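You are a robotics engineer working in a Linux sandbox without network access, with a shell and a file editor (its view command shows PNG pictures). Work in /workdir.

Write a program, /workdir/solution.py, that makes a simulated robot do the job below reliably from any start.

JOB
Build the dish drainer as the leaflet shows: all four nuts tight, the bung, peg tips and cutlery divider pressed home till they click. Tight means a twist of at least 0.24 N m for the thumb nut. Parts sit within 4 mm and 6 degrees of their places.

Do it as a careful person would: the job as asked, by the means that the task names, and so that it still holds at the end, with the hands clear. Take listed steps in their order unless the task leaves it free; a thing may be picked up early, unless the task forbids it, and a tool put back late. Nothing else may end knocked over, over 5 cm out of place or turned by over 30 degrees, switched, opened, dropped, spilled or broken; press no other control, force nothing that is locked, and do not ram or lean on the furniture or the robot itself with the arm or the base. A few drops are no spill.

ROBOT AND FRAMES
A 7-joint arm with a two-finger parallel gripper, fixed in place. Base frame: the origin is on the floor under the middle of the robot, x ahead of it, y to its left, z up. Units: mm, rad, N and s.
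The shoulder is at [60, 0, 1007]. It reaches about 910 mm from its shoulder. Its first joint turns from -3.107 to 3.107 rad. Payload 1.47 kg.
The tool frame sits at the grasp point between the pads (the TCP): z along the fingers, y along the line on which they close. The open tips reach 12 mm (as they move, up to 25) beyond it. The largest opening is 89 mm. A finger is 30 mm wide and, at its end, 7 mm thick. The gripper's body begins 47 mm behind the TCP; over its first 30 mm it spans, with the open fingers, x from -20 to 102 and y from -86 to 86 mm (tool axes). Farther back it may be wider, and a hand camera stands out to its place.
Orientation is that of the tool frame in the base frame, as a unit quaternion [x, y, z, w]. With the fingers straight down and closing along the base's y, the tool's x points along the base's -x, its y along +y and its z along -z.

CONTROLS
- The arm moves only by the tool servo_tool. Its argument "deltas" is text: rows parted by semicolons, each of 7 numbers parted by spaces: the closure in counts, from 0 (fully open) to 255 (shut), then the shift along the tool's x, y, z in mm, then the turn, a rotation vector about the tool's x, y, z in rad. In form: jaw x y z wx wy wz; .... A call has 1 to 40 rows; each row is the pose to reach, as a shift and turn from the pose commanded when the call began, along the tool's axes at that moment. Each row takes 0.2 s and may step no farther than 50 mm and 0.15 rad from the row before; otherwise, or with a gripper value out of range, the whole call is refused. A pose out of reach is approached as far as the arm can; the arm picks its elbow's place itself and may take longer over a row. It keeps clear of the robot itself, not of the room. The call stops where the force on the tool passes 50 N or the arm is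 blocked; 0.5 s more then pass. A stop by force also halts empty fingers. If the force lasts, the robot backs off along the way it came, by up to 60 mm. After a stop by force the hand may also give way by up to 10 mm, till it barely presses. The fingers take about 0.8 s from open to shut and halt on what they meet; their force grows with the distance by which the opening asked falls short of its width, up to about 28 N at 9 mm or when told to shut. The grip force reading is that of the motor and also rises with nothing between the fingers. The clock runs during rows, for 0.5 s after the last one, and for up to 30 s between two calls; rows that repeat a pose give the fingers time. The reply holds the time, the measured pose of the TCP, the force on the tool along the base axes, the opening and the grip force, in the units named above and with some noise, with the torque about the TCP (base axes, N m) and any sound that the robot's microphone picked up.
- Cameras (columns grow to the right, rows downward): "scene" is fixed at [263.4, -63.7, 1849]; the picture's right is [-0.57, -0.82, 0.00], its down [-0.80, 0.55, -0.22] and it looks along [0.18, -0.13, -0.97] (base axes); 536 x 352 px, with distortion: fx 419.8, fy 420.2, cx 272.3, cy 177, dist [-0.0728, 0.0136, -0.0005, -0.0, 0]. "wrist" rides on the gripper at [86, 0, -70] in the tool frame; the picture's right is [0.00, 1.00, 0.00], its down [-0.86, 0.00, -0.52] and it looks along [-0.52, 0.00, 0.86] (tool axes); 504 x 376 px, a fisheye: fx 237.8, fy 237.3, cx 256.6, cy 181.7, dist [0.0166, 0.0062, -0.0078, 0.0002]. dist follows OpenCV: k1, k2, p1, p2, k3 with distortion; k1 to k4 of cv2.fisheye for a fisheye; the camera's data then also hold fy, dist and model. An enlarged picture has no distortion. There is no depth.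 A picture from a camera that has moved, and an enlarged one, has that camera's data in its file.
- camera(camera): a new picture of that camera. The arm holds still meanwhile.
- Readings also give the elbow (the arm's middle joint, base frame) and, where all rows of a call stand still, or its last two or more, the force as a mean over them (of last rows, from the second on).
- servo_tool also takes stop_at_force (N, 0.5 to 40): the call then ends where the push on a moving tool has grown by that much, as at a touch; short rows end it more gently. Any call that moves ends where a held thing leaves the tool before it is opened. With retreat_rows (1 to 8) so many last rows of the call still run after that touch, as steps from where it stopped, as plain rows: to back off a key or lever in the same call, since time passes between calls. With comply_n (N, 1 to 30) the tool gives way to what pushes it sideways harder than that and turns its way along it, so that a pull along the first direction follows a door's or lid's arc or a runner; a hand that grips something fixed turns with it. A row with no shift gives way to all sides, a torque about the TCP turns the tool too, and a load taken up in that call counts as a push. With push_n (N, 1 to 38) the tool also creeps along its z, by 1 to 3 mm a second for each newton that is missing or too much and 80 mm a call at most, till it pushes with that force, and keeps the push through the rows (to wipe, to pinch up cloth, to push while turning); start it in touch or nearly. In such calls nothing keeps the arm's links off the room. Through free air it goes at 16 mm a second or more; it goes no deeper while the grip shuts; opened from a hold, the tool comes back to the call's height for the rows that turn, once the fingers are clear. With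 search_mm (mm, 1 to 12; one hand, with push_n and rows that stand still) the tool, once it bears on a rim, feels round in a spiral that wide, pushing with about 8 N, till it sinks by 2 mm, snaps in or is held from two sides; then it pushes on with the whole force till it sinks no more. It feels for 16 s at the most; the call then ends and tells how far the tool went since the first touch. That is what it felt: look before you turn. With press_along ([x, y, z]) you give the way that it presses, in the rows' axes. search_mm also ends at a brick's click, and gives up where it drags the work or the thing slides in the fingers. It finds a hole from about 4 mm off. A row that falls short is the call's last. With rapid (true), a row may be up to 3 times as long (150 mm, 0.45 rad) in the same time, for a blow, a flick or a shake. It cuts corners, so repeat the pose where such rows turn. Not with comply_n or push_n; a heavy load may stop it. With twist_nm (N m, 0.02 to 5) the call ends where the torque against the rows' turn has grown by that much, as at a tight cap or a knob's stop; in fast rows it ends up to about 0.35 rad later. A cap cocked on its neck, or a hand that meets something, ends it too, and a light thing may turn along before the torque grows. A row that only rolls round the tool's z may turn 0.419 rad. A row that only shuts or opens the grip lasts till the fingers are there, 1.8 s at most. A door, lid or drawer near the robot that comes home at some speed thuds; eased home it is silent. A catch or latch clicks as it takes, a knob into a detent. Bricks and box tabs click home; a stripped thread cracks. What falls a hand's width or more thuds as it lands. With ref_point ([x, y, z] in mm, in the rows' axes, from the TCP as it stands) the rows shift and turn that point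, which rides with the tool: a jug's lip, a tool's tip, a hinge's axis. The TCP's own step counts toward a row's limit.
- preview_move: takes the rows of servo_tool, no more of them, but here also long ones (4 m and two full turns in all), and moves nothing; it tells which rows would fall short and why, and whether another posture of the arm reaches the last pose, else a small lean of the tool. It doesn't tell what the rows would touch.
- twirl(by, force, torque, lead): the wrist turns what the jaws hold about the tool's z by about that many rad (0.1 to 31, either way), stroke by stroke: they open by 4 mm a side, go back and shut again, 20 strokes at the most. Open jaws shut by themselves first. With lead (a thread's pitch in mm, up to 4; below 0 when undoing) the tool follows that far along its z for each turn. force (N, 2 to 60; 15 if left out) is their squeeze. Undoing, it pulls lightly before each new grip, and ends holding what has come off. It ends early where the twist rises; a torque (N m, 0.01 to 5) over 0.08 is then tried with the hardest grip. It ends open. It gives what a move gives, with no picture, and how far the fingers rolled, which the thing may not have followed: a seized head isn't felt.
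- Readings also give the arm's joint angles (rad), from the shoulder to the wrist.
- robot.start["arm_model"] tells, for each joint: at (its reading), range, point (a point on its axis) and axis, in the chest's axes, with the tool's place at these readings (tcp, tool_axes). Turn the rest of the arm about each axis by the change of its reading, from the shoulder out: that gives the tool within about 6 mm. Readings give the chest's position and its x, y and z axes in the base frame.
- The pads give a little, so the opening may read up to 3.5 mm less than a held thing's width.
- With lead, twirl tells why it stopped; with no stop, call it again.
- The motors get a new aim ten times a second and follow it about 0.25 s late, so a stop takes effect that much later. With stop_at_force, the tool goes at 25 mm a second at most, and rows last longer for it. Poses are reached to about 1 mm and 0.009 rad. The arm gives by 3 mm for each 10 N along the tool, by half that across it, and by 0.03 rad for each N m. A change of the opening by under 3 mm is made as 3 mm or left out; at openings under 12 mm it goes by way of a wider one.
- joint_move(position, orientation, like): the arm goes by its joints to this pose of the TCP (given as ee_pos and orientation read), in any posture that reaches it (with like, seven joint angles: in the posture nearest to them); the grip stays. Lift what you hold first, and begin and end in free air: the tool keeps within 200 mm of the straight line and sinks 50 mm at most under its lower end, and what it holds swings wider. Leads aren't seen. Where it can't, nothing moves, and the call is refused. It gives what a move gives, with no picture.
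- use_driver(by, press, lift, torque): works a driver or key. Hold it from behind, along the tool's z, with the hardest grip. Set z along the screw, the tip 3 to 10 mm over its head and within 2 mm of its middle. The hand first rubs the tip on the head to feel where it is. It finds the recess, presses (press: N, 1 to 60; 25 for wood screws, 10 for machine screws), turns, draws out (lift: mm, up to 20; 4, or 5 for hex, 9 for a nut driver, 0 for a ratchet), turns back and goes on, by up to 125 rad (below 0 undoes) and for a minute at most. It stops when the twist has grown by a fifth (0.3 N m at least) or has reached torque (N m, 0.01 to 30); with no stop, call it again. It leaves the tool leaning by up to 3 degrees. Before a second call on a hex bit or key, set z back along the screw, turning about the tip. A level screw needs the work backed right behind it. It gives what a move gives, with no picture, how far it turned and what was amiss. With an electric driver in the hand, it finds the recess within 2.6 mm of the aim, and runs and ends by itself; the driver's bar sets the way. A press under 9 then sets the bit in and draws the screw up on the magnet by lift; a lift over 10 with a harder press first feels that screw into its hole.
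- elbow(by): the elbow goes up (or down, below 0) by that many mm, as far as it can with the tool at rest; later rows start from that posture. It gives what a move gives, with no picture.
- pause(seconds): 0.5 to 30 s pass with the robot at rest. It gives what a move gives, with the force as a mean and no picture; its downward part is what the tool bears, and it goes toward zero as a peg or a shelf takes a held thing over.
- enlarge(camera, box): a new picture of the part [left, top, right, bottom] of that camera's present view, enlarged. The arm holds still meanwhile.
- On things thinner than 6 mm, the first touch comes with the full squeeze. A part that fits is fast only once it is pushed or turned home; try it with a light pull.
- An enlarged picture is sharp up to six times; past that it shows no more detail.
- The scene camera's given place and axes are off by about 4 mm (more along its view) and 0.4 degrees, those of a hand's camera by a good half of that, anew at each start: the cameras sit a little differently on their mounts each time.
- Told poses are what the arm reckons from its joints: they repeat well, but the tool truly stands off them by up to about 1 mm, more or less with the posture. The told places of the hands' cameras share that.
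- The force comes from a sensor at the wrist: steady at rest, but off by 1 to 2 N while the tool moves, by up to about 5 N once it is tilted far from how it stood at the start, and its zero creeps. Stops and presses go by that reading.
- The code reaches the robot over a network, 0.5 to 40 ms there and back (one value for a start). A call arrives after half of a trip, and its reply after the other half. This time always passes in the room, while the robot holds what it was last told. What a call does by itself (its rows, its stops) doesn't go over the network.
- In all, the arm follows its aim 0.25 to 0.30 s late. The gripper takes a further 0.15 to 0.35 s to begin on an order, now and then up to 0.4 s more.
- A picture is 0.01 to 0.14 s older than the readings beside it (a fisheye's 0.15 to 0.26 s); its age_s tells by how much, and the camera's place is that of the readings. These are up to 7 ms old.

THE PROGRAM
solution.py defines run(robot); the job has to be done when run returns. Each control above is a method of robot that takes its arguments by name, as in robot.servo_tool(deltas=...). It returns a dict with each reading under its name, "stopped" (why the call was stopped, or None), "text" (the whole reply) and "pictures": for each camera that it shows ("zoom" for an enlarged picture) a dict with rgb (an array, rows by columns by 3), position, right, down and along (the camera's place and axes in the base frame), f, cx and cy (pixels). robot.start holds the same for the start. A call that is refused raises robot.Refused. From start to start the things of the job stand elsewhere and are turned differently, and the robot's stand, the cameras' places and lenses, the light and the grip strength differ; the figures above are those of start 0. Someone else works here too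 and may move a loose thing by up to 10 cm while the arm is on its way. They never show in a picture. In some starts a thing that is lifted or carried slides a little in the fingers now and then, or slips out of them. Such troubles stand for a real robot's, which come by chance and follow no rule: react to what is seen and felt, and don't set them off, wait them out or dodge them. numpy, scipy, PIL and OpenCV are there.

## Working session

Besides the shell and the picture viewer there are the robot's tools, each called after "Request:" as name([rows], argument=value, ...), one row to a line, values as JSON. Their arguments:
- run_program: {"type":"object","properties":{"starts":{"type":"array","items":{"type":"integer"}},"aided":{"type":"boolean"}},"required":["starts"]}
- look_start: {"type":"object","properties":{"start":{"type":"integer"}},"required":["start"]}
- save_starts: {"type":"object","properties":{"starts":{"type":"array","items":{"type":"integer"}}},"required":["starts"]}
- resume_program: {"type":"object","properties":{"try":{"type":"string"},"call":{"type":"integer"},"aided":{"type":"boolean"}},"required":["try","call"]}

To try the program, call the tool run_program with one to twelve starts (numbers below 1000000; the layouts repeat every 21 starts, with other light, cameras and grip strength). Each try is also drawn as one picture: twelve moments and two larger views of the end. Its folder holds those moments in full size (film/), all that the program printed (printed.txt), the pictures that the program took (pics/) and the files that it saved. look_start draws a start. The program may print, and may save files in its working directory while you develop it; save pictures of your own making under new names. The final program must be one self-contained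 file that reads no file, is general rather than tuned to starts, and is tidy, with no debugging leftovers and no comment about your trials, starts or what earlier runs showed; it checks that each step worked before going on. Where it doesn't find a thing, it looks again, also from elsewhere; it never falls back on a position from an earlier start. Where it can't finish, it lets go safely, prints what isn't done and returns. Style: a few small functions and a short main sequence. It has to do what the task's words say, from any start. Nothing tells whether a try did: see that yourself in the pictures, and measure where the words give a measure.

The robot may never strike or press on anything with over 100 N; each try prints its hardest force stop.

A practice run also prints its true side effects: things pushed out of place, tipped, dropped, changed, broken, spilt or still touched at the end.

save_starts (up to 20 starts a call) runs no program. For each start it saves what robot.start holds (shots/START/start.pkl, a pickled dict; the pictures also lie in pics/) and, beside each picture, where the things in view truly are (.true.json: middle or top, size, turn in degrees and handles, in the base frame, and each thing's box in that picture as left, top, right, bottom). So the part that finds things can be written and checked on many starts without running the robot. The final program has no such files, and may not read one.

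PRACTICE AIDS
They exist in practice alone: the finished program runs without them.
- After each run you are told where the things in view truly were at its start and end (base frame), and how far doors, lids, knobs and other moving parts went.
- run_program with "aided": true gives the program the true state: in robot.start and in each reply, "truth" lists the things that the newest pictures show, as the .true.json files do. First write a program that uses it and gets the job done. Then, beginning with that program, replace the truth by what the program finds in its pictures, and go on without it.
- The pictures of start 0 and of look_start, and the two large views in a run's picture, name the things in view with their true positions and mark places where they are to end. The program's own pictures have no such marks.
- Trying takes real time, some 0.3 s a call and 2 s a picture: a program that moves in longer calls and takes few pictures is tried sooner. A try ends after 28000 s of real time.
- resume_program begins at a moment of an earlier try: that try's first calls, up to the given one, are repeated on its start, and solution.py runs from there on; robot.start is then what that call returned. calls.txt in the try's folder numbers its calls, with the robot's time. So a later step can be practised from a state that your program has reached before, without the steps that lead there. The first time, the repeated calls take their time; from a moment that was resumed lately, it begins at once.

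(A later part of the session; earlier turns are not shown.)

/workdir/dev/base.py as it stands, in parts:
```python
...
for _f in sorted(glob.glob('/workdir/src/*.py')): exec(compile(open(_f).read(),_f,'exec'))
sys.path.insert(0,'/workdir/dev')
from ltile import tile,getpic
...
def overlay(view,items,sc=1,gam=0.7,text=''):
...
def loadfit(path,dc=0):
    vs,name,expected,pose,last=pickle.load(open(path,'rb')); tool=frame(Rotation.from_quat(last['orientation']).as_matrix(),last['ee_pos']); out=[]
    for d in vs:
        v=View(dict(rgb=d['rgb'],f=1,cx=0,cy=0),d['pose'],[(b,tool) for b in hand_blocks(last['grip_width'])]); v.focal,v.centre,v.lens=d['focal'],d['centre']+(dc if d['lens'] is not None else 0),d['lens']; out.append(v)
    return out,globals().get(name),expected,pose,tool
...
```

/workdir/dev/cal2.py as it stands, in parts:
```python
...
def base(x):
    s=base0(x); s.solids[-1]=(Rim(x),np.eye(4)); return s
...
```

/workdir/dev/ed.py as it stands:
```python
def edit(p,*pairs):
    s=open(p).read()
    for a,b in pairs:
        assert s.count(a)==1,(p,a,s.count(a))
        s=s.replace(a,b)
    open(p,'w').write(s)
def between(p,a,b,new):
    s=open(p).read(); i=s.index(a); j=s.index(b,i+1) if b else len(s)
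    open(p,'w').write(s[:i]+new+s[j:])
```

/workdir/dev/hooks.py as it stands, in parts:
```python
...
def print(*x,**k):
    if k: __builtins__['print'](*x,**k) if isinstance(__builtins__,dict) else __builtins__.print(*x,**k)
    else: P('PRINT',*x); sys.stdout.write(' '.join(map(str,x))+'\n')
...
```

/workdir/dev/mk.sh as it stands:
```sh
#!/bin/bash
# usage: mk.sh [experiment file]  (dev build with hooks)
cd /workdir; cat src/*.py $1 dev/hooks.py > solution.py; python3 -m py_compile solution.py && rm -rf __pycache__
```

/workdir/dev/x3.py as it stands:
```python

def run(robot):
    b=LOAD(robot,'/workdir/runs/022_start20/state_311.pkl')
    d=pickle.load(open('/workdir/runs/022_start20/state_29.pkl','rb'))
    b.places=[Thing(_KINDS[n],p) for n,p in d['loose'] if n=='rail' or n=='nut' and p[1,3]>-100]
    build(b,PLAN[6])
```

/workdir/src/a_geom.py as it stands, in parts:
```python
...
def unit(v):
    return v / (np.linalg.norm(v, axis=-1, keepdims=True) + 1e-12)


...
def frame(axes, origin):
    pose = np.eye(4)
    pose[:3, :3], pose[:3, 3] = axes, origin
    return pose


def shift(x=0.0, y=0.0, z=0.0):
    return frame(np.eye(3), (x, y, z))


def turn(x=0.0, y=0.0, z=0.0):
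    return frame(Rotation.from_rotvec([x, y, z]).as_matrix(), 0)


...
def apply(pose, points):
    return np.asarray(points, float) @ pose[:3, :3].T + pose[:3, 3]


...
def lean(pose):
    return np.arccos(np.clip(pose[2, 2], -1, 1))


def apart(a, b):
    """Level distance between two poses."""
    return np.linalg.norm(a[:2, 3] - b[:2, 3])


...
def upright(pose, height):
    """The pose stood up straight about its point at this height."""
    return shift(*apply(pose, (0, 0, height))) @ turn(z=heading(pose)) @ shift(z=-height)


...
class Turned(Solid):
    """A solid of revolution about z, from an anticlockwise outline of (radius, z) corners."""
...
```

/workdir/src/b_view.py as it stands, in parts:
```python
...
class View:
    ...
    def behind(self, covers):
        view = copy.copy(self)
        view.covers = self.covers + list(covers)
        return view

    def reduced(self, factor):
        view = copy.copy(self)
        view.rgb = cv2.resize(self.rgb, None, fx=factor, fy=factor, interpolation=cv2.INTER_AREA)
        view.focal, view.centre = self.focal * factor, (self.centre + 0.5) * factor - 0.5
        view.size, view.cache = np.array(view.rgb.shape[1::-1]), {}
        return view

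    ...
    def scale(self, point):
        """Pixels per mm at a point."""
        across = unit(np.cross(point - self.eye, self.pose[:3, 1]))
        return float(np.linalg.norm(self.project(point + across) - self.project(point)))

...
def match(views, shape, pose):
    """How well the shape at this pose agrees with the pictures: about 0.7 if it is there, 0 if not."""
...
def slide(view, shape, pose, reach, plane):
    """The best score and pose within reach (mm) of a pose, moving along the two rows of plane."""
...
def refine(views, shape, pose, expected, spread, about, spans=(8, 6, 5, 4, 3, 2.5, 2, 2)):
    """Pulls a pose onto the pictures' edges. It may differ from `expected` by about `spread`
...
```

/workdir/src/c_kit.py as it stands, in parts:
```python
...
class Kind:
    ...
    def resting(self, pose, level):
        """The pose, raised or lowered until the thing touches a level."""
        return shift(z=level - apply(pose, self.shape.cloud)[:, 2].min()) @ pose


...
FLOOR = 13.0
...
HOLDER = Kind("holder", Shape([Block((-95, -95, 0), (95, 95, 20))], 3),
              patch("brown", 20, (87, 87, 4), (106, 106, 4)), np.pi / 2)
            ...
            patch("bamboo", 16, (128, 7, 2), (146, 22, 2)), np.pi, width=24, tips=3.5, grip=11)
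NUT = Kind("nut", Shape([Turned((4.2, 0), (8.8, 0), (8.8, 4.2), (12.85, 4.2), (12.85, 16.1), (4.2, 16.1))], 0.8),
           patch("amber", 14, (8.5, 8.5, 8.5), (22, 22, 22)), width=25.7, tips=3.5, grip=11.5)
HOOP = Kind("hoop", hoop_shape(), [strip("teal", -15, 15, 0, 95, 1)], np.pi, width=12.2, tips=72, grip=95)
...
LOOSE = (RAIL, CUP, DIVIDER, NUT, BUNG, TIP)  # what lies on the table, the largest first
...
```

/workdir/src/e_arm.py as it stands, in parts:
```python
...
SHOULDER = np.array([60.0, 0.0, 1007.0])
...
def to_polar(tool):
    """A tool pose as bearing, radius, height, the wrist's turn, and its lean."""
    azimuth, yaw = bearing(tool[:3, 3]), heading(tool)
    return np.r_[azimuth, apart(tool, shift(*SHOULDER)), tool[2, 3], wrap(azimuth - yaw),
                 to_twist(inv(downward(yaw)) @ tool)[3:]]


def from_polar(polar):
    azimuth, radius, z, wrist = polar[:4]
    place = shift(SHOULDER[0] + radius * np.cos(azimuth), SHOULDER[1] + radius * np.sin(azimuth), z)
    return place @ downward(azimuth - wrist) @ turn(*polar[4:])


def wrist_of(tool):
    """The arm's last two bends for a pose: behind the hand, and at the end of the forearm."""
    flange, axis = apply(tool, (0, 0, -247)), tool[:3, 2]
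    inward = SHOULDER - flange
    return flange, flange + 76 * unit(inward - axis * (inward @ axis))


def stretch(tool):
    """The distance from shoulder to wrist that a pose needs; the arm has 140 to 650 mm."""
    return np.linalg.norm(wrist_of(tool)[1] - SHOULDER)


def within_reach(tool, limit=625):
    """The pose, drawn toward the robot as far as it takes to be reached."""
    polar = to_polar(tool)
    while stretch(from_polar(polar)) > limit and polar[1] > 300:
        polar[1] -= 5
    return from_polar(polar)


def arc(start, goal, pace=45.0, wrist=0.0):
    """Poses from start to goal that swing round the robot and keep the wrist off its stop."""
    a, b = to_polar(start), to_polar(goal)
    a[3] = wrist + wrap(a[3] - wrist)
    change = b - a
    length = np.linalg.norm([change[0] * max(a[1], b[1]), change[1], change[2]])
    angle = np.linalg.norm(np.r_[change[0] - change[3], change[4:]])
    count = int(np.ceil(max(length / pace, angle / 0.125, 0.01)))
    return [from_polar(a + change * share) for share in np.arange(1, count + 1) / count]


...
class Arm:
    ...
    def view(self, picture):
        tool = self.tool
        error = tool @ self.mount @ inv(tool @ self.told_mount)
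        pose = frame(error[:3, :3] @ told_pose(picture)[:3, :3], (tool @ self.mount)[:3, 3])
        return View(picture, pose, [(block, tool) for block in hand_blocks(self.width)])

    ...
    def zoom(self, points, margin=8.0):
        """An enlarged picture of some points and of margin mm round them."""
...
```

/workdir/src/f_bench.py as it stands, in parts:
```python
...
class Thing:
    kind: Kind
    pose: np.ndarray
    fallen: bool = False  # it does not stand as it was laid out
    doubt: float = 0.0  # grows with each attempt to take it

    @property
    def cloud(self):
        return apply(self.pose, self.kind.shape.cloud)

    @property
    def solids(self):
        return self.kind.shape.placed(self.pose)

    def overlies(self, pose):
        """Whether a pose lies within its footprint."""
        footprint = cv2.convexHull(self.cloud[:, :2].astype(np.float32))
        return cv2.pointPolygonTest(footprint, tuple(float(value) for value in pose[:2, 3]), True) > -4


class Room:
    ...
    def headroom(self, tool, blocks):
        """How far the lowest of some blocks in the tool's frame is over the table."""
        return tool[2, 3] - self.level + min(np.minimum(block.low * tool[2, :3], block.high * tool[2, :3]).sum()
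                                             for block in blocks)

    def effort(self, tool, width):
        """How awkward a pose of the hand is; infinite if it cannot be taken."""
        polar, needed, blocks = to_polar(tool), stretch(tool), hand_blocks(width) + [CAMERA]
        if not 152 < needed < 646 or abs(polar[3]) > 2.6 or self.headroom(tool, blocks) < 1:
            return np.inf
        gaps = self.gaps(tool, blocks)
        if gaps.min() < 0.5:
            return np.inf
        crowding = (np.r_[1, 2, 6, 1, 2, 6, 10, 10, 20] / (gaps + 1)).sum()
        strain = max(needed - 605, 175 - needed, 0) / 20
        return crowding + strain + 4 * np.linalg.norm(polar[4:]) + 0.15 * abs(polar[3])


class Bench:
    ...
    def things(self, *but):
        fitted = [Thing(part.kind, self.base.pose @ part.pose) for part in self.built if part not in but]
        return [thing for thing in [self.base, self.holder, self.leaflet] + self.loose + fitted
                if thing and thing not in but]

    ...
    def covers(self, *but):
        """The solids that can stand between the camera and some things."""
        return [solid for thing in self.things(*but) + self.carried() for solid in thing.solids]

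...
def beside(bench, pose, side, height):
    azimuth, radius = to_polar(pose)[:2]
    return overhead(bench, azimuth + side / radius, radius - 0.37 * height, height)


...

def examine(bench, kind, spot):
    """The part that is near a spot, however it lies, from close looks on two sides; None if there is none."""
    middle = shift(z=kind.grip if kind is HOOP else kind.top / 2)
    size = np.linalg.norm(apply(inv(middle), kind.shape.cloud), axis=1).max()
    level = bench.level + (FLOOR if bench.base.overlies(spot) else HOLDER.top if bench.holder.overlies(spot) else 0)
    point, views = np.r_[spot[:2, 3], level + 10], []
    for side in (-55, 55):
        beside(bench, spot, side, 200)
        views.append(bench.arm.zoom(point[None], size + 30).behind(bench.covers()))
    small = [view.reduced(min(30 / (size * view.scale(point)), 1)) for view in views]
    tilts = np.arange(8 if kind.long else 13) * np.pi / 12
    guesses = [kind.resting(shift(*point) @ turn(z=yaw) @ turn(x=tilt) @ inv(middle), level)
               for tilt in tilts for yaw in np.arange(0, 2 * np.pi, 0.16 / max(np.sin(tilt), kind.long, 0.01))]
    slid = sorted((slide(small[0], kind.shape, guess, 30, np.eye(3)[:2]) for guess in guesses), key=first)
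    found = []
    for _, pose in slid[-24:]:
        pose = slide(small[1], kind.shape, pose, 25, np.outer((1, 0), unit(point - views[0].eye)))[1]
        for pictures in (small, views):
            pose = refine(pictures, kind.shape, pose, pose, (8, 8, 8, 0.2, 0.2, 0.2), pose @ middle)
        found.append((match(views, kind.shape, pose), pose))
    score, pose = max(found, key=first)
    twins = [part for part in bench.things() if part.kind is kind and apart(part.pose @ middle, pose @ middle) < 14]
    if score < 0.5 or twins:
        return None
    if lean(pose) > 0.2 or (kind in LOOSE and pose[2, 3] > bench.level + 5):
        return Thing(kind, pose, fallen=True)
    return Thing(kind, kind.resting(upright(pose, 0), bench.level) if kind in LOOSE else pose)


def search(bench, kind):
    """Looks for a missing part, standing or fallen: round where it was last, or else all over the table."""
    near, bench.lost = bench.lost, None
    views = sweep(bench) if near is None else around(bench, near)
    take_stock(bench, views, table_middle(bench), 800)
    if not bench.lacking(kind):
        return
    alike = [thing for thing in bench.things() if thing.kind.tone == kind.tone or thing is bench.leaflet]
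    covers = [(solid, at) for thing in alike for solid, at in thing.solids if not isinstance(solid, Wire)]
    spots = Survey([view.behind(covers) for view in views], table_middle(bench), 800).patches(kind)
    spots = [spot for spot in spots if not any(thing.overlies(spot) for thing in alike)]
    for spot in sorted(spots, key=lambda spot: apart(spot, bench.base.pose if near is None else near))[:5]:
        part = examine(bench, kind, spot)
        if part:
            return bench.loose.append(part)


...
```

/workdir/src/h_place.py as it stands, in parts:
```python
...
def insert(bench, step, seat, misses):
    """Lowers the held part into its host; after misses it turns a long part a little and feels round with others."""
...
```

View /tmp/t.png

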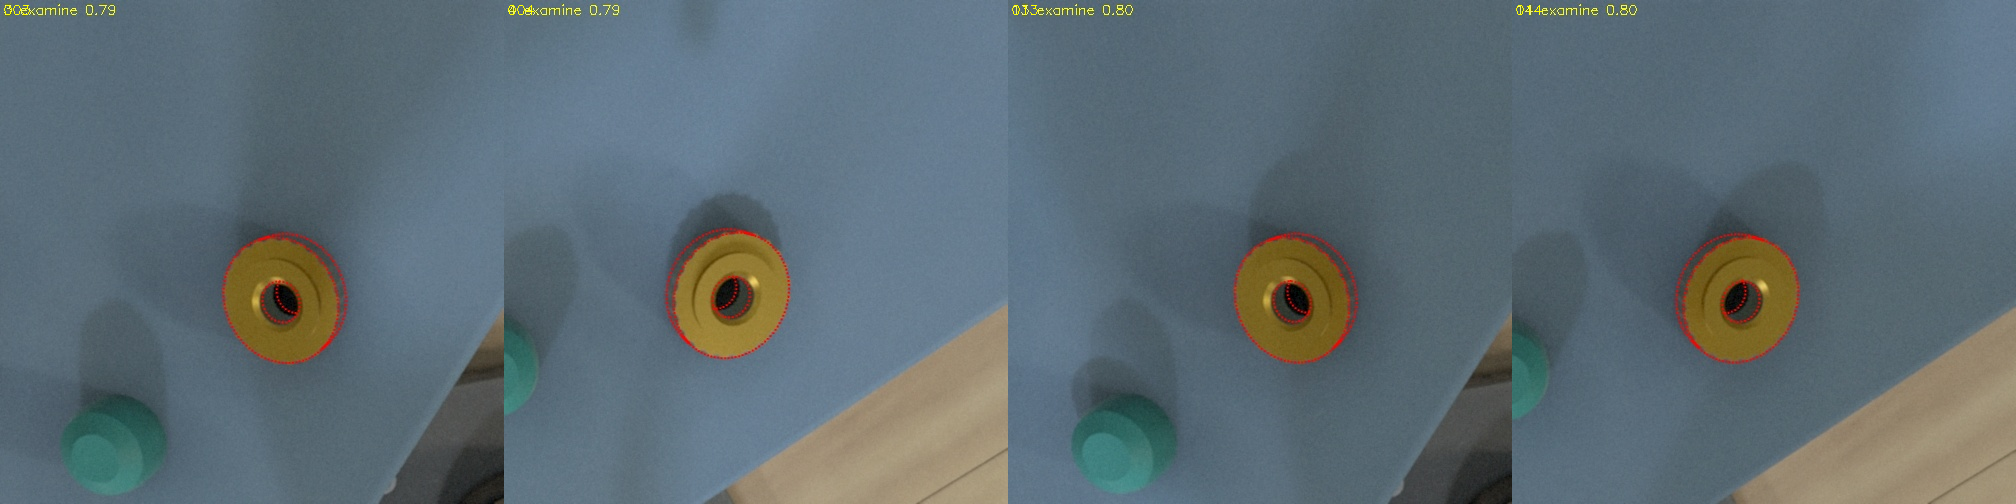

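```bash
cd /workdir; cat dev/ed.py; cat > /tmp/e.py <<'EOF'
import sys; sys.path.insert(0,'/workdir/dev')
from ed import *
s=open('/workdir/src/f_bench.py').read()
a=s.index('def examine(bench'); b=s.index('def search(bench')
new='''def any_pose(views, kind, point, level):
    """The score and pose of a part near a point, however it lies on a level or on something low."""
    small = [view.reduced(min(30 / (kind.size * view.scale(point)), 1)) for view in views]
    found = []
    for tilt in np.arange(8 if kind.long else 13) * np.pi / 12:
        guesses = [kind.resting(shift(*point) @ turn(z=yaw) @ turn(x=tilt) @ inv(kind.middle), level)
                   for yaw in np.arange(0, 2 * np.pi, 0.16 / max(np.sin(tilt), kind.long, 0.01))]
        for _, pose in sorted((slide(small[0], kind.shape, guess, 30, np.eye(3)[:2]) for guess in guesses),
                              key=first)[-2:]:
            pose = slide(small[1], kind.shape, pose, 25, np.outer((1, 0), unit(point - views[0].eye)))[1]
            for pictures, rise in ((small, 8), (views, 8), (views, 0.1)):
                pose = max(pose, kind.resting(pose, level), key=lambda pose: pose[2, 3])
                pose = refine(pictures, kind.shape, pose, pose, (8, 8, rise, 0.2, 0.2, 0.2),
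                              shift(*(pose @ kind.middle)[:3, 3]))
            found.append((match(views, kind.shape, pose), pose))
    return max(found, key=first)


def examine(bench, kind, spot):
    """The part that is near a spot, from close looks on two sides; None if there is none."""
    level = bench.level + (FLOOR if bench.base.overlies(spot) else HOLDER.top if bench.holder.overlies(spot) else 0)
    point, views = np.r_[spot[:2, 3], level + 10], []
    for side in (-85, 85):
        beside(bench, spot, side, 170)
        views.append(bench.arm.zoom(point[None], kind.size + 30).behind(bench.covers()))
    score, pose = any_pose(views, kind, point, level)
    if score < 0.5 or any(part.kind is kind and apart(part.pose @ kind.middle, pose @ kind.middle) < 14
                          for part in bench.things()):
        return None
    if lean(pose) > 0.2 or (kind in LOOSE and pose[2, 3] > bench.level + 5):
        return Thing(kind, pose, fallen=True)
    return Thing(kind, kind.resting(upright(pose, 0), bench.level) if kind in LOOSE else pose)


'''
open('/workdir/src/f_bench.py','w').write(s[:a]+new+s[b:])
edit('/workdir/src/c_kit.py',('''    @property
    def long(self):''','''    @property
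    def middle(self):
        """The middle of its coloured part."""
        return shift(z=self.grip if self is HOOP else self.top / 2)

    @property
    def size(self):
        return np.linalg.norm(apply(inv(self.middle), self.shape.cloud), axis=1).max()

    @property
    def long(self):'''),
('Turned((4.2, 0), (8.8, 0), (8.8, 4.2), (12.85, 4.2), (12.85, 16.1), (4.2, 16.1))], 0.8),','Turned((5.7, 0), (8.8, 0), (8.8, 4.2), (12.85, 4.2), (12.85, 16.1), (4.2, 16.1),\n                                (4.2, 1.5))], 0.8),'))
EOF
python3 /tmp/e.py; cd dev; cat > /tmp/t1.py <<'EOF'
import sys; sys.path.insert(0,'/workdir/dev')
from base import *
ims=[]
for n in ('003','013'):
    views,kind,spot,pose,tool=loadfit('/workdir/runs/023_start20/fits/%s.pkl'%n)
    for v in views: v.covers=[]
    t=time.time(); s,p=any_pose(views,kind,np.r_[spot[:2,3],750],739.9); print(s,p[:3,3],np.degrees(lean(p)),time.time()-t)
    ims+=[overlay(v,[(kind.shape,p)],1.5)[200:650,200:650] for v in views]
cv2.imwrite('/tmp/t.png',np.hstack(ims))
EOF
python3 /tmp/t1.py
```

```text
def edit(p,*pairs):
    s=open(p).read()
    for a,b in pairs:
        assert s.count(a)==1,(p,a,s.count(a))
        s=s.replace(a,b)
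    open(p,'w').write(s)
def between(p,a,b,new):
    s=open(p).read(); i=s.index(a); j=s.index(b,i+1) if b else len(s)
    open(p,'w').write(s[:i]+new+s[j:])
0.7372582382123642 [ 289.56 -226.97  756.02] 179.815967709272 10.023263692855835
0.6943860226697918 [ 289.4  -226.93  756.05] 179.57388495208016 10.564160108566284
```

View /tmp/t.png

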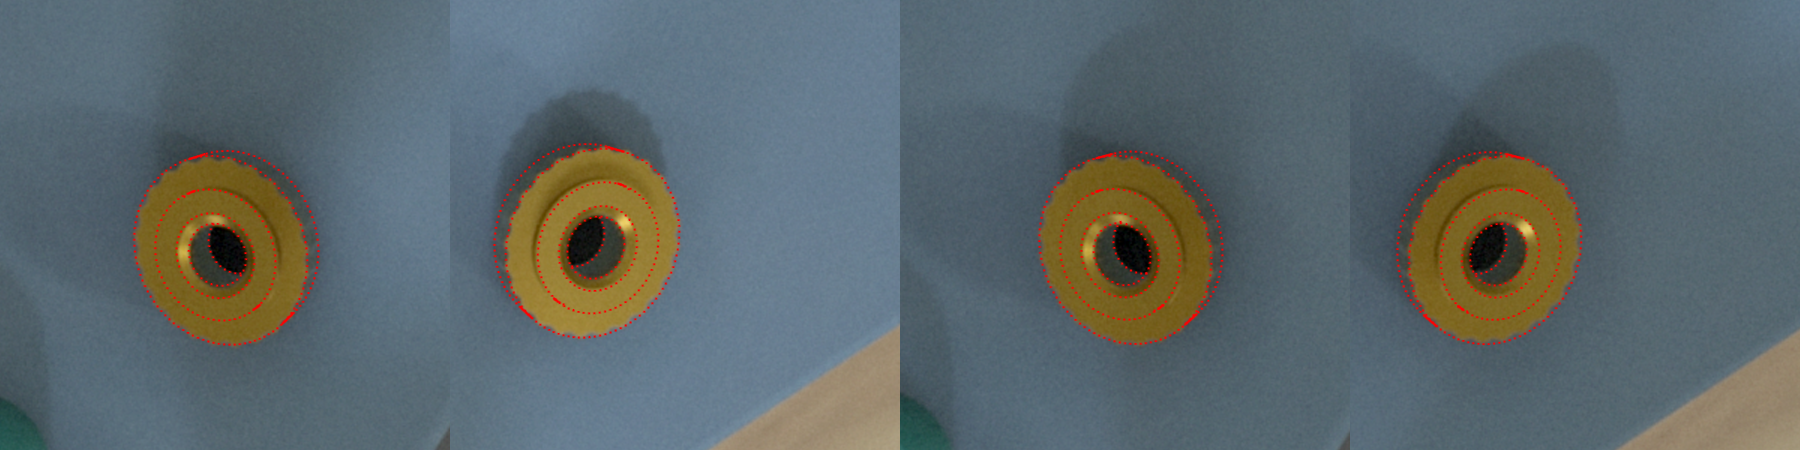

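```bash
cd /workdir; grep -h "robot's body" runs/*/out.txt | cut -c1-260 | head -30; echo; python3 - <<'EOF'
import glob,re,numpy as np
rows=[]
for f in glob.glob('/workdir/runs/02[0-3]*/out.txt'):
    for l in open(f):
        m=re.search(r'> (\S+) (\S+) (\S+) F .* J(\S+)',l)
        if m:
            J=[float(x) for x in m.group(4).split(',')]
            rows.append([float(m.group(i)) for i in (1,2,3)]+J+[('body' in l)])
r=np.array(rows); print(len(r))
k=r[r[:,4]<=-0.7]
u=np.unique(np.c_[np.round(np.hypot(k[:,0]-60,k[:,1]),-1),np.round(k[:,2],-1),k[:,3:6],k[:,-1]],axis=0)
np.set_printoptions(suppress=True,linewidth=150); print(u)
EOF
```

```text
[32 68]    servo 5 166 3.32 -1.59 88.8 -0.0006 0.0001 -0.0003  > 272.8 -29.9 807.1 F -0.1 0.0 0.2 T 0.0 w 30.7 j3/7 2.567 0.475 out of reach, approached as far as the arm can: row 5 (row 5: the arm would meet the robot's body; short by 7.0 mm and 0.0 rad)
[38 77]    servo 5 166 -0.243 -0.426 89.3 -0.0006 0.0001 -0.0003  > 273.0 -29.8 810.9 F -0.1 -0.1 0.3 T 0.0 w 30.7 j3/7 2.574 0.476 out of reach, approached as far as the arm can: row 5 (row 5: the arm would meet the robot's body; short by 10.0 mm and 0.0 rad)
[44 86]    servo 5 166 -0.014 0.329 88.9 0.0006 -0.0001 0.0004  > 272.9 -29.7 808.9 F -0.2 -0.2 0.4 T -0.01 w 30.7 j3/7 2.58 0.473 out of reach, approached as far as the arm can: row 5 (row 5: the arm would meet the robot's body; short by 8.0 mm and 0.0 rad)
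[672 896]    servo 6 0 -44.7 -175 -24.1 0.269 0 -0.492  > 214.8 292.4 1040.9 F 0.5 1.0 -0.3 T -0.02 w 88.9 J-1.1,-2.0,0.4,2.6,1.5,2.5,-1.1 out of reach, approached as far as the arm can: row 1 (row 1: the arm would meet the robot's body; short by 6.0 mm and 0.
[705 934]    servo 6 0 -44.2 -175 -24 0.268 0.0015 -0.492  > 228.8 283.2 1039.8 F 0.5 1.4 -0.4 T -0.03 w 88.9 J-1.1,-2.0,0.4,2.6,1.4,2.4,-1.1 out of reach, approached as far as the arm can: row 1 (row 1: the arm would meet the robot's body; short by 23.0 mm an
[738 972]    servo 6 0 -44 -175 -24.1 0.267 0.0024 -0.491  > 225.9 284.1 1039.6 F 0.1 1.2 -0.5 T -0.05 w 88.9 J-1.1,-2.0,0.4,2.6,1.4,2.4,-1.1 out of reach, approached as far as the arm can: row 1 (row 1: the arm would meet the robot's body; short by 20.0 mm an
[771 1010]    servo 6 0 -43.6 -175 -24.6 0.27 0.0014 -0.49  > 219.3 287.5 1039.3 F 0.5 1.2 -0.3 T -0.03 w 88.9 J-1.1,-2.0,0.4,2.6,1.4,2.5,-1.1 out of reach, approached as far as the arm can: row 1 (row 1: the arm would meet the robot's body; short by 12.0 mm a
[804 1049]    servo 6 0 -44 -175 -24.4 0.269 0.0001 -0.492  > 230.4 282.1 1038.9 F 0.4 1.4 -0.4 T -0.05 w 88.9 J-1.1,-2.0,0.4,2.6,1.4,2.4,-1.1 out of reach, approached as far as the arm can: row 1 (row 1: the arm would meet the robot's body; short by 25.0 mm a
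[837 1088]    servo 6 0 -43.9 -175 -24 0.268 -0.0003 -0.491  > 217.4 288.6 1039.3 F 0.6 1.1 -0.7 T -0.03 w 88.9 J-1.1,-2.0,0.4,2.6,1.5,2.5,-1.1 out of reach, approached as far as the arm can: row 1 (row 1: the arm would meet the robot's body; short by 11.0 mm 
[605 832]    servo 6 0 -44.5 -175 -23.9 0.268 -0.0003 -0.492  > 214.8 291.6 1040.9 F 0.0 0.5 -0.4 T -0.02 w 88.5 J-1.1,-2.0,0.4,2.6,1.5,2.5,-1.1 out of reach, approached as far as the arm can: row 1 (row 1: the arm would meet the robot's body; short by 6.0 mm 
[638 873]    servo 6 0 -43.7 -175 -23.7 0.268 -0.002 -0.489  > 227.2 283.1 1040.5 F 0.0 0.5 -0.1 T -0.02 w 88.5 J-1.1,-2.0,0.4,2.6,1.4,2.4,-1.1 out of reach, approached as far as the arm can: row 1 (row 1: the arm would meet the robot's body; short by 21.0 mm 
[671 912]    servo 6 0 -44.6 -175 -24 0.268 -0.0008 -0.493  > 216.3 291.6 1040.8 F 0.1 0.7 -0.1 T -0.01 w 88.5 J-1.1,-2.0,0.4,2.6,1.5,2.5,-1.1 out of reach, approached as far as the arm can: row 1 (row 1: the arm would meet the robot's body; short by 8.0 mm an
[704 952]    servo 6 0 -44 -175 -23.9 0.268 -0.0006 -0.49  > 229.4 282.0 1040.0 F -0.1 0.7 -0.3 T -0.03 w 88.5 J-1.1,-2.0,0.4,2.6,1.4,2.4,-1.1 out of reach, approached as far as the arm can: row 1 (row 1: the arm would meet the robot's body; short by 23.0 mm a
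[566 793]    servo 6 0 -44.3 -175 -24.3 0.269 -0.0013 -0.492  > 229.3 283.1 1040.3 F -1.3 0.5 0.4 T -0.13 w 88.9 J-1.1,-2.0,0.4,2.6,1.4,2.4,-1.1 out of reach, approached as far as the arm can: row 1 (row 1: the arm would meet the robot's body; short by 23.0 mm
[599 832]    servo 6 0 -44.2 -175 -24.4 0.269 0 -0.492  > 228.9 282.6 1039.2 F -1.0 0.6 0.2 T -0.12 w 88.9 J-1.1,-2.0,0.4,2.6,1.4,2.4,-1.1 out of reach, approached as far as the arm can: row 1 (row 1: the arm would meet the robot's body; short by 23.0 mm and 0
[632 870]    servo 6 0 -44.1 -175 -24.5 0.27 -0.0007 -0.49  > 230.9 281.9 1039.7 F -1.0 0.5 0.2 T -0.12 w 88.9 J-1.1,-2.0,0.4,2.6,1.4,2.4,-1.1 out of reach, approached as far as the arm can: row 1 (row 1: the arm would meet the robot's body; short by 25.0 mm a
[665 910]    servo 6 0 -44.6 -175 -23.9 0.268 0.0005 -0.493  > 229.8 283.3 1039.9 F -1.2 0.4 0.0 T -0.13 w 88.9 J-1.1,-2.0,0.4,2.6,1.4,2.4,-1.1 out of reach, approached as far as the arm can: row 1 (row 1: the arm would meet the robot's body; short by 23.0 mm 
[53 102]    servo 12 166 -145 -166 230 -0.0454 -0.187 -0.927  > -16.7 236.7 958.7 F 0.1 -0.2 -0.1 T 0.01 w 31.2 J1.5,-0.8,0.3,2.7,0.2,1.3,-0.3 out of reach, approached as far as the arm can: row 5 (row 5: the arm would meet the robot's body; short by 22.0 mm a
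[55 104]    servo 5 166 -35.2 -85.4 69.2 -0.0444 -0.0923 -0.422  > -29.3 227.2 947.3 F 0.1 -0.2 -0.1 T 0.01 w 31.2 J1.8,-0.8,0.2,2.7,0.1,1.3,-0.2 out of reach, approached as far as the arm can: row 1 (row 1: the arm would meet the robot's body; short by 10.0 m
[57 106]    servo 4 166 -25.4 -72.7 57.6 -0.0375 -0.0792 -0.35  > -29.2 227.3 947.5 F 0.1 -0.2 -0.2 T 0.01 w 31.2 J1.8,-0.8,0.2,2.7,0.1,1.3,-0.2 out of reach, approached as far as the arm can: row 1 (row 1: the arm would meet the robot's body; short by 33.0 mm
[59 109]    servo 4 166 -25.5 -72.6 57.8 -0.0393 -0.0799 -0.35  > -29.2 227.3 947.6 F 0.1 -0.1 -0.1 T 0.01 w 31.2 J1.8,-0.8,0.2,2.7,0.1,1.3,-0.2 out of reach, approached as far as the arm can: row 1 (row 1: the arm would meet the robot's body; short by 33.0 mm
[61 111]    servo 4 166 -25.5 -72.6 57.9 -0.0393 -0.0799 -0.35  > -29.2 227.3 947.6 F 0.1 -0.1 -0.1 T 0.01 w 31.2 J1.8,-0.8,0.2,2.7,0.1,1.3,-0.2 out of reach, approached as far as the arm can: row 1 (row 1: the arm would meet the robot's body; short by 33.0 mm
[63 113]    servo 4 166 -25.5 -72.6 57.9 -0.0393 -0.0799 -0.35  > -29.2 227.3 947.5 F 0.0 -0.1 -0.1 T 0.01 w 31.2 J1.8,-0.8,0.2,2.7,0.1,1.3,-0.2 out of reach, approached as far as the arm can: row 1 (row 1: the arm would meet the robot's body; short by 33.0 mm
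[65 116]    servo 4 166 -25.5 -72.6 57.8 -0.0393 -0.0799 -0.35  > -29.2 227.3 947.6 F 0.1 -0.1 -0.1 T 0.01 w 31.2 J1.8,-0.8,0.2,2.7,0.1,1.3,-0.2 out of reach, approached as far as the arm can: row 1 (row 1: the arm would meet the robot's body; short by 33.0 mm
[67 118]    servo 4 166 -25.5 -72.6 57.9 -0.0393 -0.0799 -0.35  > -29.1 227.3 947.6 F 0.0 -0.2 0.0 T 0.01 w 31.2 J1.8,-0.8,0.2,2.7,0.1,1.3,-0.2 out of reach, approached as far as the arm can: row 1 (row 1: the arm would meet the robot's body; short by 33.0 mm 
[69 120]    servo 4 166 -25.4 -72.7 57.9 -0.0393 -0.0799 -0.35  > -29.2 227.3 947.5 F 0.0 -0.1 -0.1 T 0.01 w 31.2 J1.8,-0.8,0.2,2.7,0.1,1.3,-0.2 out of reach, approached as far as the arm can: row 1 (row 1: the arm would meet the robot's body; short by 33.0 mm
[71 123]    servo 4 166 -25.5 -72.6 57.8 -0.0393 -0.0799 -0.35  > -29.2 227.3 947.6 F 0.0 -0.1 0.1 T 0.0 w 31.2 J1.8,-0.8,0.2,2.7,0.1,1.3,-0.2 out of reach, approached as far as the arm can: row 1 (row 1: the arm would meet the robot's body; short by 33.0 mm a
[73 125]    servo 4 166 -25.5 -72.6 57.9 -0.0393 -0.0799 -0.35  > -29.2 227.3 947.5 F 0.1 -0.1 0.0 T 0.01 w 31.2 J1.8,-0.8,0.2,2.7,0.1,1.3,-0.2 out of reach, approached as far as the arm can: row 1 (row 1: the arm would meet the robot's body; short by 33.0 mm 
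[75 127]    servo 4 166 -25.5 -72.6 57.8 -0.0393 -0.0799 -0.35  > -29.2 227.3 947.6 F 0.1 -0.1 0.0 T 0.01 w 31.2 J1.8,-0.8,0.2,2.7,0.1,1.3,-0.2 out of reach, approached as far as the arm can: row 1 (row 1: the arm would meet the robot's body; short by 33.0 mm 
[339 505]    servo 4 0 -14.9 -86.4 0.0644 -0.0004 0.0008 -0.338  > 267.7 -157.1 940.0 F -0.3 -0.3 -0.1 T 0.02 w 88.8 J-0.8,-0.8,0.2,2.7,0.1,1.2,-0.1 out of reach, approached as far as the arm can: row 3 (row 3: the arm would meet the robot's body; short by 9.0

12562
[[ 210.   890.    -0.5   -0.7   -0.     0. ]
 [ 210.   910.    -0.4   -0.8   -0.1    0. ]
 [ 210.   910.    -0.4   -0.8   -0.     0. ]
 [ 240.   950.     1.8   -0.8    0.2    0. ]
 [ 240.   950.     1.8   -0.8    0.2    1. ]
 [ 250.   890.    -0.9   -0.7    0.3    0. ]
 [ 250.   890.    -0.8   -0.7    0.2    0. ]
 [ 250.   890.    -0.4   -0.8    0.2    0. ]
 [ 250.   890.    -0.4   -0.7    0.2    0. ]
 [ 250.   890.    -0.3   -0.7    0.2    0. ]
 [ 250.   890.    -0.2   -0.8    0.1    0. ]
 [ 250.   890.    -0.2   -0.8    0.5    0. ]
 [ 250.   910.    -1.    -0.8    0.3    0. ]
 [ 250.   910.    -0.3   -0.8    0.2    0. ]
 [ 250.   910.    -0.2   -0.8    0.1    0. ]
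 [ 250.   910.    -0.1   -0.8    0.4    0. ]
 [ 250.   960.     1.5   -0.8    0.3    0. ]
 [ 250.   960.     1.5   -0.8    0.3    1. ]
 [ 260.   940.    -1.    -0.7    0.     0. ]
 [ 260.   940.    -0.8   -0.8    0.2    0. ]
 [ 260.   940.    -0.8   -0.8    0.2    1. ]
 [ 260.   940.    -0.8   -0.7   -0.1    0. ]
 [ 260.   940.    -0.5   -0.8   -0.4    0. ]
 [ 260.   940.    -0.4   -0.8   -0.4    0. ]
 [ 260.   940.    -0.3   -0.8   -0.3    0. ]
 [ 260.   940.    -0.2   -0.8   -0.3    0. ]
 [ 260.   970.    -1.    -0.8    0.2    0. ]
 [ 260.   970.    -1.    -0.8    0.2    1. ]
 [ 270.   910.    -0.7   -0.7    0.3    0. ]
 [ 270.   910.    -0.5   -0.7    0.1    0. ]
 [ 270.   950.     0.3   -0.7    0.1    0. ]
 [ 280.  1040.     0.6   -0.8    0.3    0. ]
 [ 280.  1040.     0.8   -0.8    0.4    0. ]
 [ 330.  1040.    -1.5   -1.     0.2    0. ]
 [ 330.  1040.    -1.4   -1.1    0.5    0. ]
 [ 330.  1040.    -1.2   -1.3    0.7    0. ]
 [ 330.  1040.    -1.1   -2.     0.4    0. ]
 [ 330.  1040.    -1.1   -2.     0.4    1. ]
 [ 330.  1040.    -1.1   -2.     0.5    0. ]
 [ 330.  1040.    -1.1   -1.7    0.6    0. ]
 [ 330.  1040.    -1.1   -1.7    0.7    0. ]
 [ 330.  1040.    -1.1   -1.6    0.6    0. ]
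 [ 330.  1040.    -1.1   -1.6    0.7    0. ]
 [ 330.  1040.    -1.    -2.     0.5    0. ]
 [ 330.  1040.    -0.4   -1.2   -0.6    0. ]
 [ 330.  1040.    -0.3   -1.    -0.3    0. ]
 [ 330.  1040.    -0.1   -0.9   -0.1    0. ]
 [ 330.  1040.    -0.1   -0.9   -0.     0. ]
 [ 330.  1040.     0.    -1.1   -0.5    0. ]
 [ 330.  1040.     0.1   -1.    -0.2    0. ]
 [ 330.  1040.     0.3   -0.9    0.1    0. ]
 [ 330.  1040.     0.4   -1.    -0.4    0. ]
 [ 330.  1040.     0.5   -0.9   -0.1    0. ]
 [ 330.  1040.     0.7   -1.     0.2    0. ]
 [ 330.  1040.     0.8   -1.    -0.3    0. ]
 [ 330.  1040.     0.9   -0.9    0.1    0. ]
 [ 330.  1040.     1.1   -1.     0.3    0. ]
 [ 330.  1040.     1.2   -1.    -0.1    0. ]
 [ 330.  1040.     1.2   -0.9   -0.1    0. ]
 [ 330.  1040.     1.3   -1.     0.2    0. ]
 [ 330.  1040.     1.6   -0.9   -0.     0. ]
 [ 350.  1040.     0.6   -0.8    0.6    0. ]
 [ 350.  1040.     0.8   -0.8    0.6    0. ]
 [ 380.  1060.    -1.2   -1.7    0.6    0. ]
 [ 380.  1060.    -1.1   -1.6    0.7    0. ]
 [ 480.  1120.    -1.8   -1.1    0.9    0. ]
 [ 480.  1120.    -1.8   -1.     0.9    0. ]
 [ 480.  1120.    -1.7   -1.6    0.6    0. ]
 [ 480.  1120.    -1.7   -1.     0.9    0. ]
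 [ 480.  1120.    -1.6   -1.6    0.6    0. ]
 [ 480.  1120.    -1.6   -1.6    0.7    0. ]
 [ 480.  1120.    -1.2   -1.2    0.9    0. ]
 [ 480.  1120.    -1.1   -1.7    0.5    0. ]
 [ 480.  1120.    -1.1   -1.7    0.6    0. ]]
```

```bash
cd /workdir; cat > /tmp/e.py <<'EOF'
import sys; sys.path.insert(0,'/workdir/dev')
from ed import *
between('/workdir/src/e_arm.py','def within_reach','def arc(','''def recline(tool):
    """How far the upper arm leans back for a pose; beyond 0.75 rad the arm meets the robot's body."""
    wrist, needed = wrist_of(tool)[1] - SHOULDER, stretch(tool)
    corner = np.arccos(np.clip((298 ** 2 + needed ** 2 - 351 ** 2) / (2 * 298 * needed), -1, 1))
    return np.arcsin(wrist[2] / needed) + corner - 1.394


def within_reach(tool, limit=625):
    """The pose, moved toward or away from the robot as far as it takes to be reached."""
    polar = to_polar(tool)
    while recline(from_polar(polar)) > 0.68:
        polar[1] += 5
    while stretch(from_polar(polar)) > limit and polar[1] > 300:
        polar[1] -= 5
    return from_polar(polar)


''')
edit('/workdir/src/f_bench.py',("if not 152 < needed < 646 or abs(polar[3]) > 2.6 or self.headroom(tool, blocks) < 1:","if not 152 < needed < 646 or recline(tool) > 0.68 or abs(polar[3]) > 2.6 or self.headroom(tool, blocks) < 1:"))
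EOF
python3 /tmp/e.py; cat > /tmp/t1.py <<'EOF'
import sys; sys.path.insert(0,'/workdir/dev')
from base import *
for pitch in (-0.55,-0.3,0,0.3,0.5,0.9):
    print(pitch,[ (z,int(to_polar(within_reach(from_polar([0,150,z,0,0,pitch,0])))[1])) for z in range(760,1160,40)])
print(recline(from_polar([0,260,940,0,0,0,0])), recline(frame(Rotation.from_quat([-0.001,1,0,0]).as_matrix(),[207.5,-387.5,1029.9])))
EOF
python3 /tmp/t1.py; grep -h "robot's body" runs/*/out.txt | wc -l;  grep -l "robot's body" runs/*/out.txt; grep -h chose runs/022*/out.txt | awk '{print}' | sed 's/.*polar//' | sort -k2 -n | head -8
```

```text
-0.55 [(760, 150), (800, 150), (840, 150), (880, 150), (920, 150), (960, 150), (1000, 150), (1040, 150), (1080, 150), (1120, 150)]
-0.3 [(760, 150), (800, 150), (840, 165), (880, 185), (920, 200), (960, 205), (1000, 210), (1040, 210), (1080, 200), (1120, 190)]
0 [(760, 170), (800, 205), (840, 235), (880, 255), (920, 270), (960, 280), (1000, 285), (1040, 285), (1080, 280), (1120, 270)]
0.3 [(760, 150), (800, 245), (840, 280), (880, 310), (920, 330), (960, 340), (1000, 350), (1040, 355), (1080, 355), (1120, 350)]
0.5 [(760, 150), (800, 175), (840, 295), (880, 325), (920, 350), (960, 370), (1000, 385), (1040, 390), (1080, 395), (1120, 395)]
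0.9 [(760, 150), (800, 245), (840, 215), (880, 165), (920, 340), (960, 380), (1000, 405), (1040, 425), (1080, 440), (1120, 445)]
0.7420137343107671 0.21461445559801962
31
runs/018_start0/out.txt
runs/020_start5/out.txt
runs/020_start7/out.txt
runs/020_start9/out.txt
runs/022_start10/out.txt
runs/023_start20/out.txt
 [626.24  -2.48  -0.    -0.  ] at [-0. -0. 28.] 0.7s
 [507.44  -2.22  -0.     0.  ] at [-0.  0. 28.] 0.8s
 [508.14  -2.22  -0.     0.  ] at [-0.  0. 28.] 0.8s
 [447.03  -2.15  -0.     0.  ] at [-0.  0. 28.] 1.6s
 [447.65  -2.15  -0.     0.  ] at [-0.  0. 28.] 1.5s
 [555.16  -2.14  -0.     0.  ] at [-0.  0. 28.] 1.4s
 [559.56  -2.14  -0.    -0.  ] at [-0.  0. 28.] 1.4s
 [611.8  -1.9  -0.    0. ] at [-0. -0. 35.] 0.9s
```

```bash
cd /workdir; cat dev/plan.py; ls -d runs/0{18,19,20,21,22}* | xargs -n1 basename | tr '\n' ' '
```

```text
# offline planning of all steps from the first saved state of some runs
exec(open('/workdir/dev/base.py').read())
K={v.name:v for v in list(globals().values()) if isinstance(v,Kind)}
def load(f):
    d=pickle.load(open(f,'rb')); b=Bench.__new__(Bench); T=lambda t:t and Thing(K[t[0]],t[1])
    b.level=d['level']; b.base,b.holder,b.leaflet,b.held=T(d['base']),T(d['holder']),T(d['leaflet']),None; b.loose=[T(t) for t in d['loose']]; b.built=[T(t) for t in d['built']]; b.bumps=[]; return b
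def plan(s):
    f=sorted(glob.glob(f'/workdir/runs/{s}/state_*.pkl'),key=lambda n:int(n.split('_')[-1][:-4]))[0]; b=load(f); o=[]
    for step in PLAN:
        parts=[p for p in b.loose if p.kind is step.kind]
        if not parts: o.append(step.kind.name+'?'); continue
        cost,g,part=min((best_grasp(b,p,b.base.pose@step.seat)+(p,) for p in parts),key=first)
        if g is None: o.append(step.kind.name+'INF')
        else:
            po=to_polar(g@SAME) ; pit=to_twist(inv(downward(heading(g)))@g)[3:]
            x=''+(' p%.2f'%pit[1] if abs(pit[1])>0.05 else '')+(' r%.2f'%pit[0] if abs(pit[0])>0.05 else '')+(' high' if step.kind is HOOP and g[2,3]>104 else '')+(' off' if step.kind is RAIL and abs(g[0,3])>30 else '')
            if x or cost>8: o.append('%s %.0f%s'%(step.kind.name,cost,x))
        b.loose.remove(part); b.built.append(Thing(step.kind,step.seat))
    return s+': '+'; '.join(o)
if __name__=='__main__':
    from multiprocessing import Pool
    for l in Pool(8).map(plan,sys.argv[1:]): print(l)
018_start0 018_start4 018_start5 018_start6 018_start7 018_start8 019_start8 020_start10 020_start12 020_start13 020_start14 020_start15 020_start16 020_start17 020_start18 020_start5 020_start7 020_start8 020_start9 021_start16 022_start1 022_start10 022_start11 022_start16 022_start17 022_start19 022_start2 022_start20 022_start3 022_start5 022_start7 022_start9 
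```

```bash
cd /workdir; sed -i 's/b.bumps=\[\]; return b/b.bumps=[]; b.places=[]; return b/; s/Pool(8)/Pool(2)/' dev/plan.py; sed -i "s/if x or cost>8: o.append/rc=recline(stance(part)@g); x+=(' REC%.2f'%rc if rc>0.5 else '')\n            if x or cost>8: o.append/" dev/plan.py; cd dev; time python3 plan.py 018_start0 018_start4 018_start6 019_start8 020_start12 020_start13 020_start14 020_start15 020_start18 022_start1 022_start10 022_start11 022_start16 022_start17 022_start19 022_start2 022_start20 022_start3 022_start5 022_start7 022_start9
```

```text
multiprocessing.pool.RemoteTraceback: 
"""
Traceback (most recent call last):
  File "/workdir/dev/plan.py", line 8, in plan
    f=sorted(glob.glob(f'/workdir/runs/{s}/state_*.pkl'),key=lambda n:int(n.split('_')[-1][:-4]))[0]; b=load(f); o=[]
      ~~~~~~~~~~~~~~~~~~~~~~~~~~~~~~~~~~~~~~~~~~~~~~~~~~~~~~~~~~~~~~~~~~~~~~~~~~~~~~~~~~~~~~~~~~~^^^
IndexError: list index out of range
"""

The above exception was the direct cause of the following exception:

Traceback (most recent call last):
  File "/workdir/dev/plan.py", line 23, in <module>
    for l in Pool(2).map(plan,sys.argv[1:]): print(l)
             ~~~~~~~~~~~^^^^^^^^^^^^^^^^^^^
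IndexError: list index out of range

real	4m55.938s
user	9m31.761s
sys	0m0.594s
```

```bash
cd /workdir; for r in 018_start0 018_start4 018_start6 019_start8 020_start12 020_start13 020_start14 020_start15 020_start18; do echo $r $(ls runs/$r/state_* 2>/dev/null | wc -l); done; sed -i 's/for l in Pool(2).map(plan,sys.argv\[1:\]): print(l)/for l in Pool(2).imap(plan,[s for s in sys.argv[1:] if glob.glob(f"\/workdir\/runs\/{s}\/state_*.pkl")]): print(l,flush=True)/' dev/plan.py; dev/mk.sh dev/x3.py; cd dev; (timeout 1500 python3 plan.py 018_start0 018_start4 018_start6 019_start8 020_start12 020_start13 020_start14 020_start15 020_start18 022_start1 022_start10 022_start11 022_start16 022_start17 022_start19 022_start2 022_start20 022_start3 022_start5 022_start7 022_start9 > /tmp/plan.txt 2>&1 &)
```

```text
018_start0 8
018_start4 20
018_start6 20
019_start8 0
020_start12 18
020_start13 20
020_start14 20
020_start15 20
020_start18 11
```

Request:
resume_program(try="022_start20", call=311)

```text
start 20: the program ran to its end; ended at 1009 s after 379 calls; force stops 0; side effects: none; picture: runs/024_start20/film.png
truly, at the start (base frame, mm): dish drainer base middle [473.0, -45.0, 761.0], turned -90.0 degrees; bamboo rail middle [488.0, 161.0, 749.0], turned 1.0 degrees; bamboo rail middle [505.0, 266.0, 749.0], turned -1.0 degrees; plate hoop middle [456.0, -329.0, 795.0], turned -91.0 degrees; plate hoop middle [455.0, -365.0, 795.0], turned -91.0 degrees; plate hoop middle [455.0, -401.0, 795.0], turned -91.0 degrees; plate hoop middle [454.0, -432.0, 795.0], turned -91.0 degrees; plate hoop middle [453.0, -472.0, 795.0], turned -91.0 degrees; glass peg middle [556.0, -340.0, 801.0], turned -91.0 degrees; glass peg middle [555.0, -400.0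, 801.0], turned -91.0 degrees; glass peg middle [553.0, -460.0, 801.0], turned -91.0 degrees; cutlery cup middle [471.0, 346.0, 790.0], turned 164.0 degrees; drain bung middle [309.0, -94.0, 753.0], turned 101.0 degrees; thumb nut middle [306.0, -18.0, 748.0], turned -97.0 degrees; thumb nut middle [320.0, -244.0, 748.0], turned 147.0 degrees; thumb nut middle [434.0, -246.0, 748.0], turned 33.0 degrees
truly, at the end (base frame, mm): dish drainer base middle [472.0, -45.0, 761.0], turned -90.0 degrees; bamboo rail middle [484.0, -45.0, 762.0], turned -90.0 degrees; bamboo rail middle [394.0, -45.0, 762.0], turned 90.0 degrees; plate hoop middle [456.0, -329.0, 795.0], turned -91.0 degrees; plate hoop middle [455.0, -365.0, 795.0], turned -91.0 degrees; plate hoop middle [455.0, -401.0, 795.0], turned -91.0 degrees; plate hoop middle [454.0, -432.0, 795.0], turned -91.0 degrees; plate hoop middle [453.0, -472.0, 795.0], turned -91.0 degrees; glass peg middle [556.0, -340.0, 801.0], turned -91.0 degrees; glass peg middle [555.0, -400.0, 801.0], turned -91.0 degrees; glass peg middle [553.0, -460.0, 801.0], turned -91.0 degrees; cutlery cup middle [471.0, 346.0, 790.0], turned 164.0 degrees; drain bung middle [439.0, -63.0, 767.0], turned 101.0 degrees; thumb nut middle [483.0, -165.0, 779.0], turned -116.0 degrees; thumb nut middle [393.0, -165.0, 779.0], turned -107.0 degrees; thumb nut middle [394.0, 75.0, 779.0], turned -44.0 degrees
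trying again: the nut is not as it was
trying again: the nut slipped out of the fingers
```

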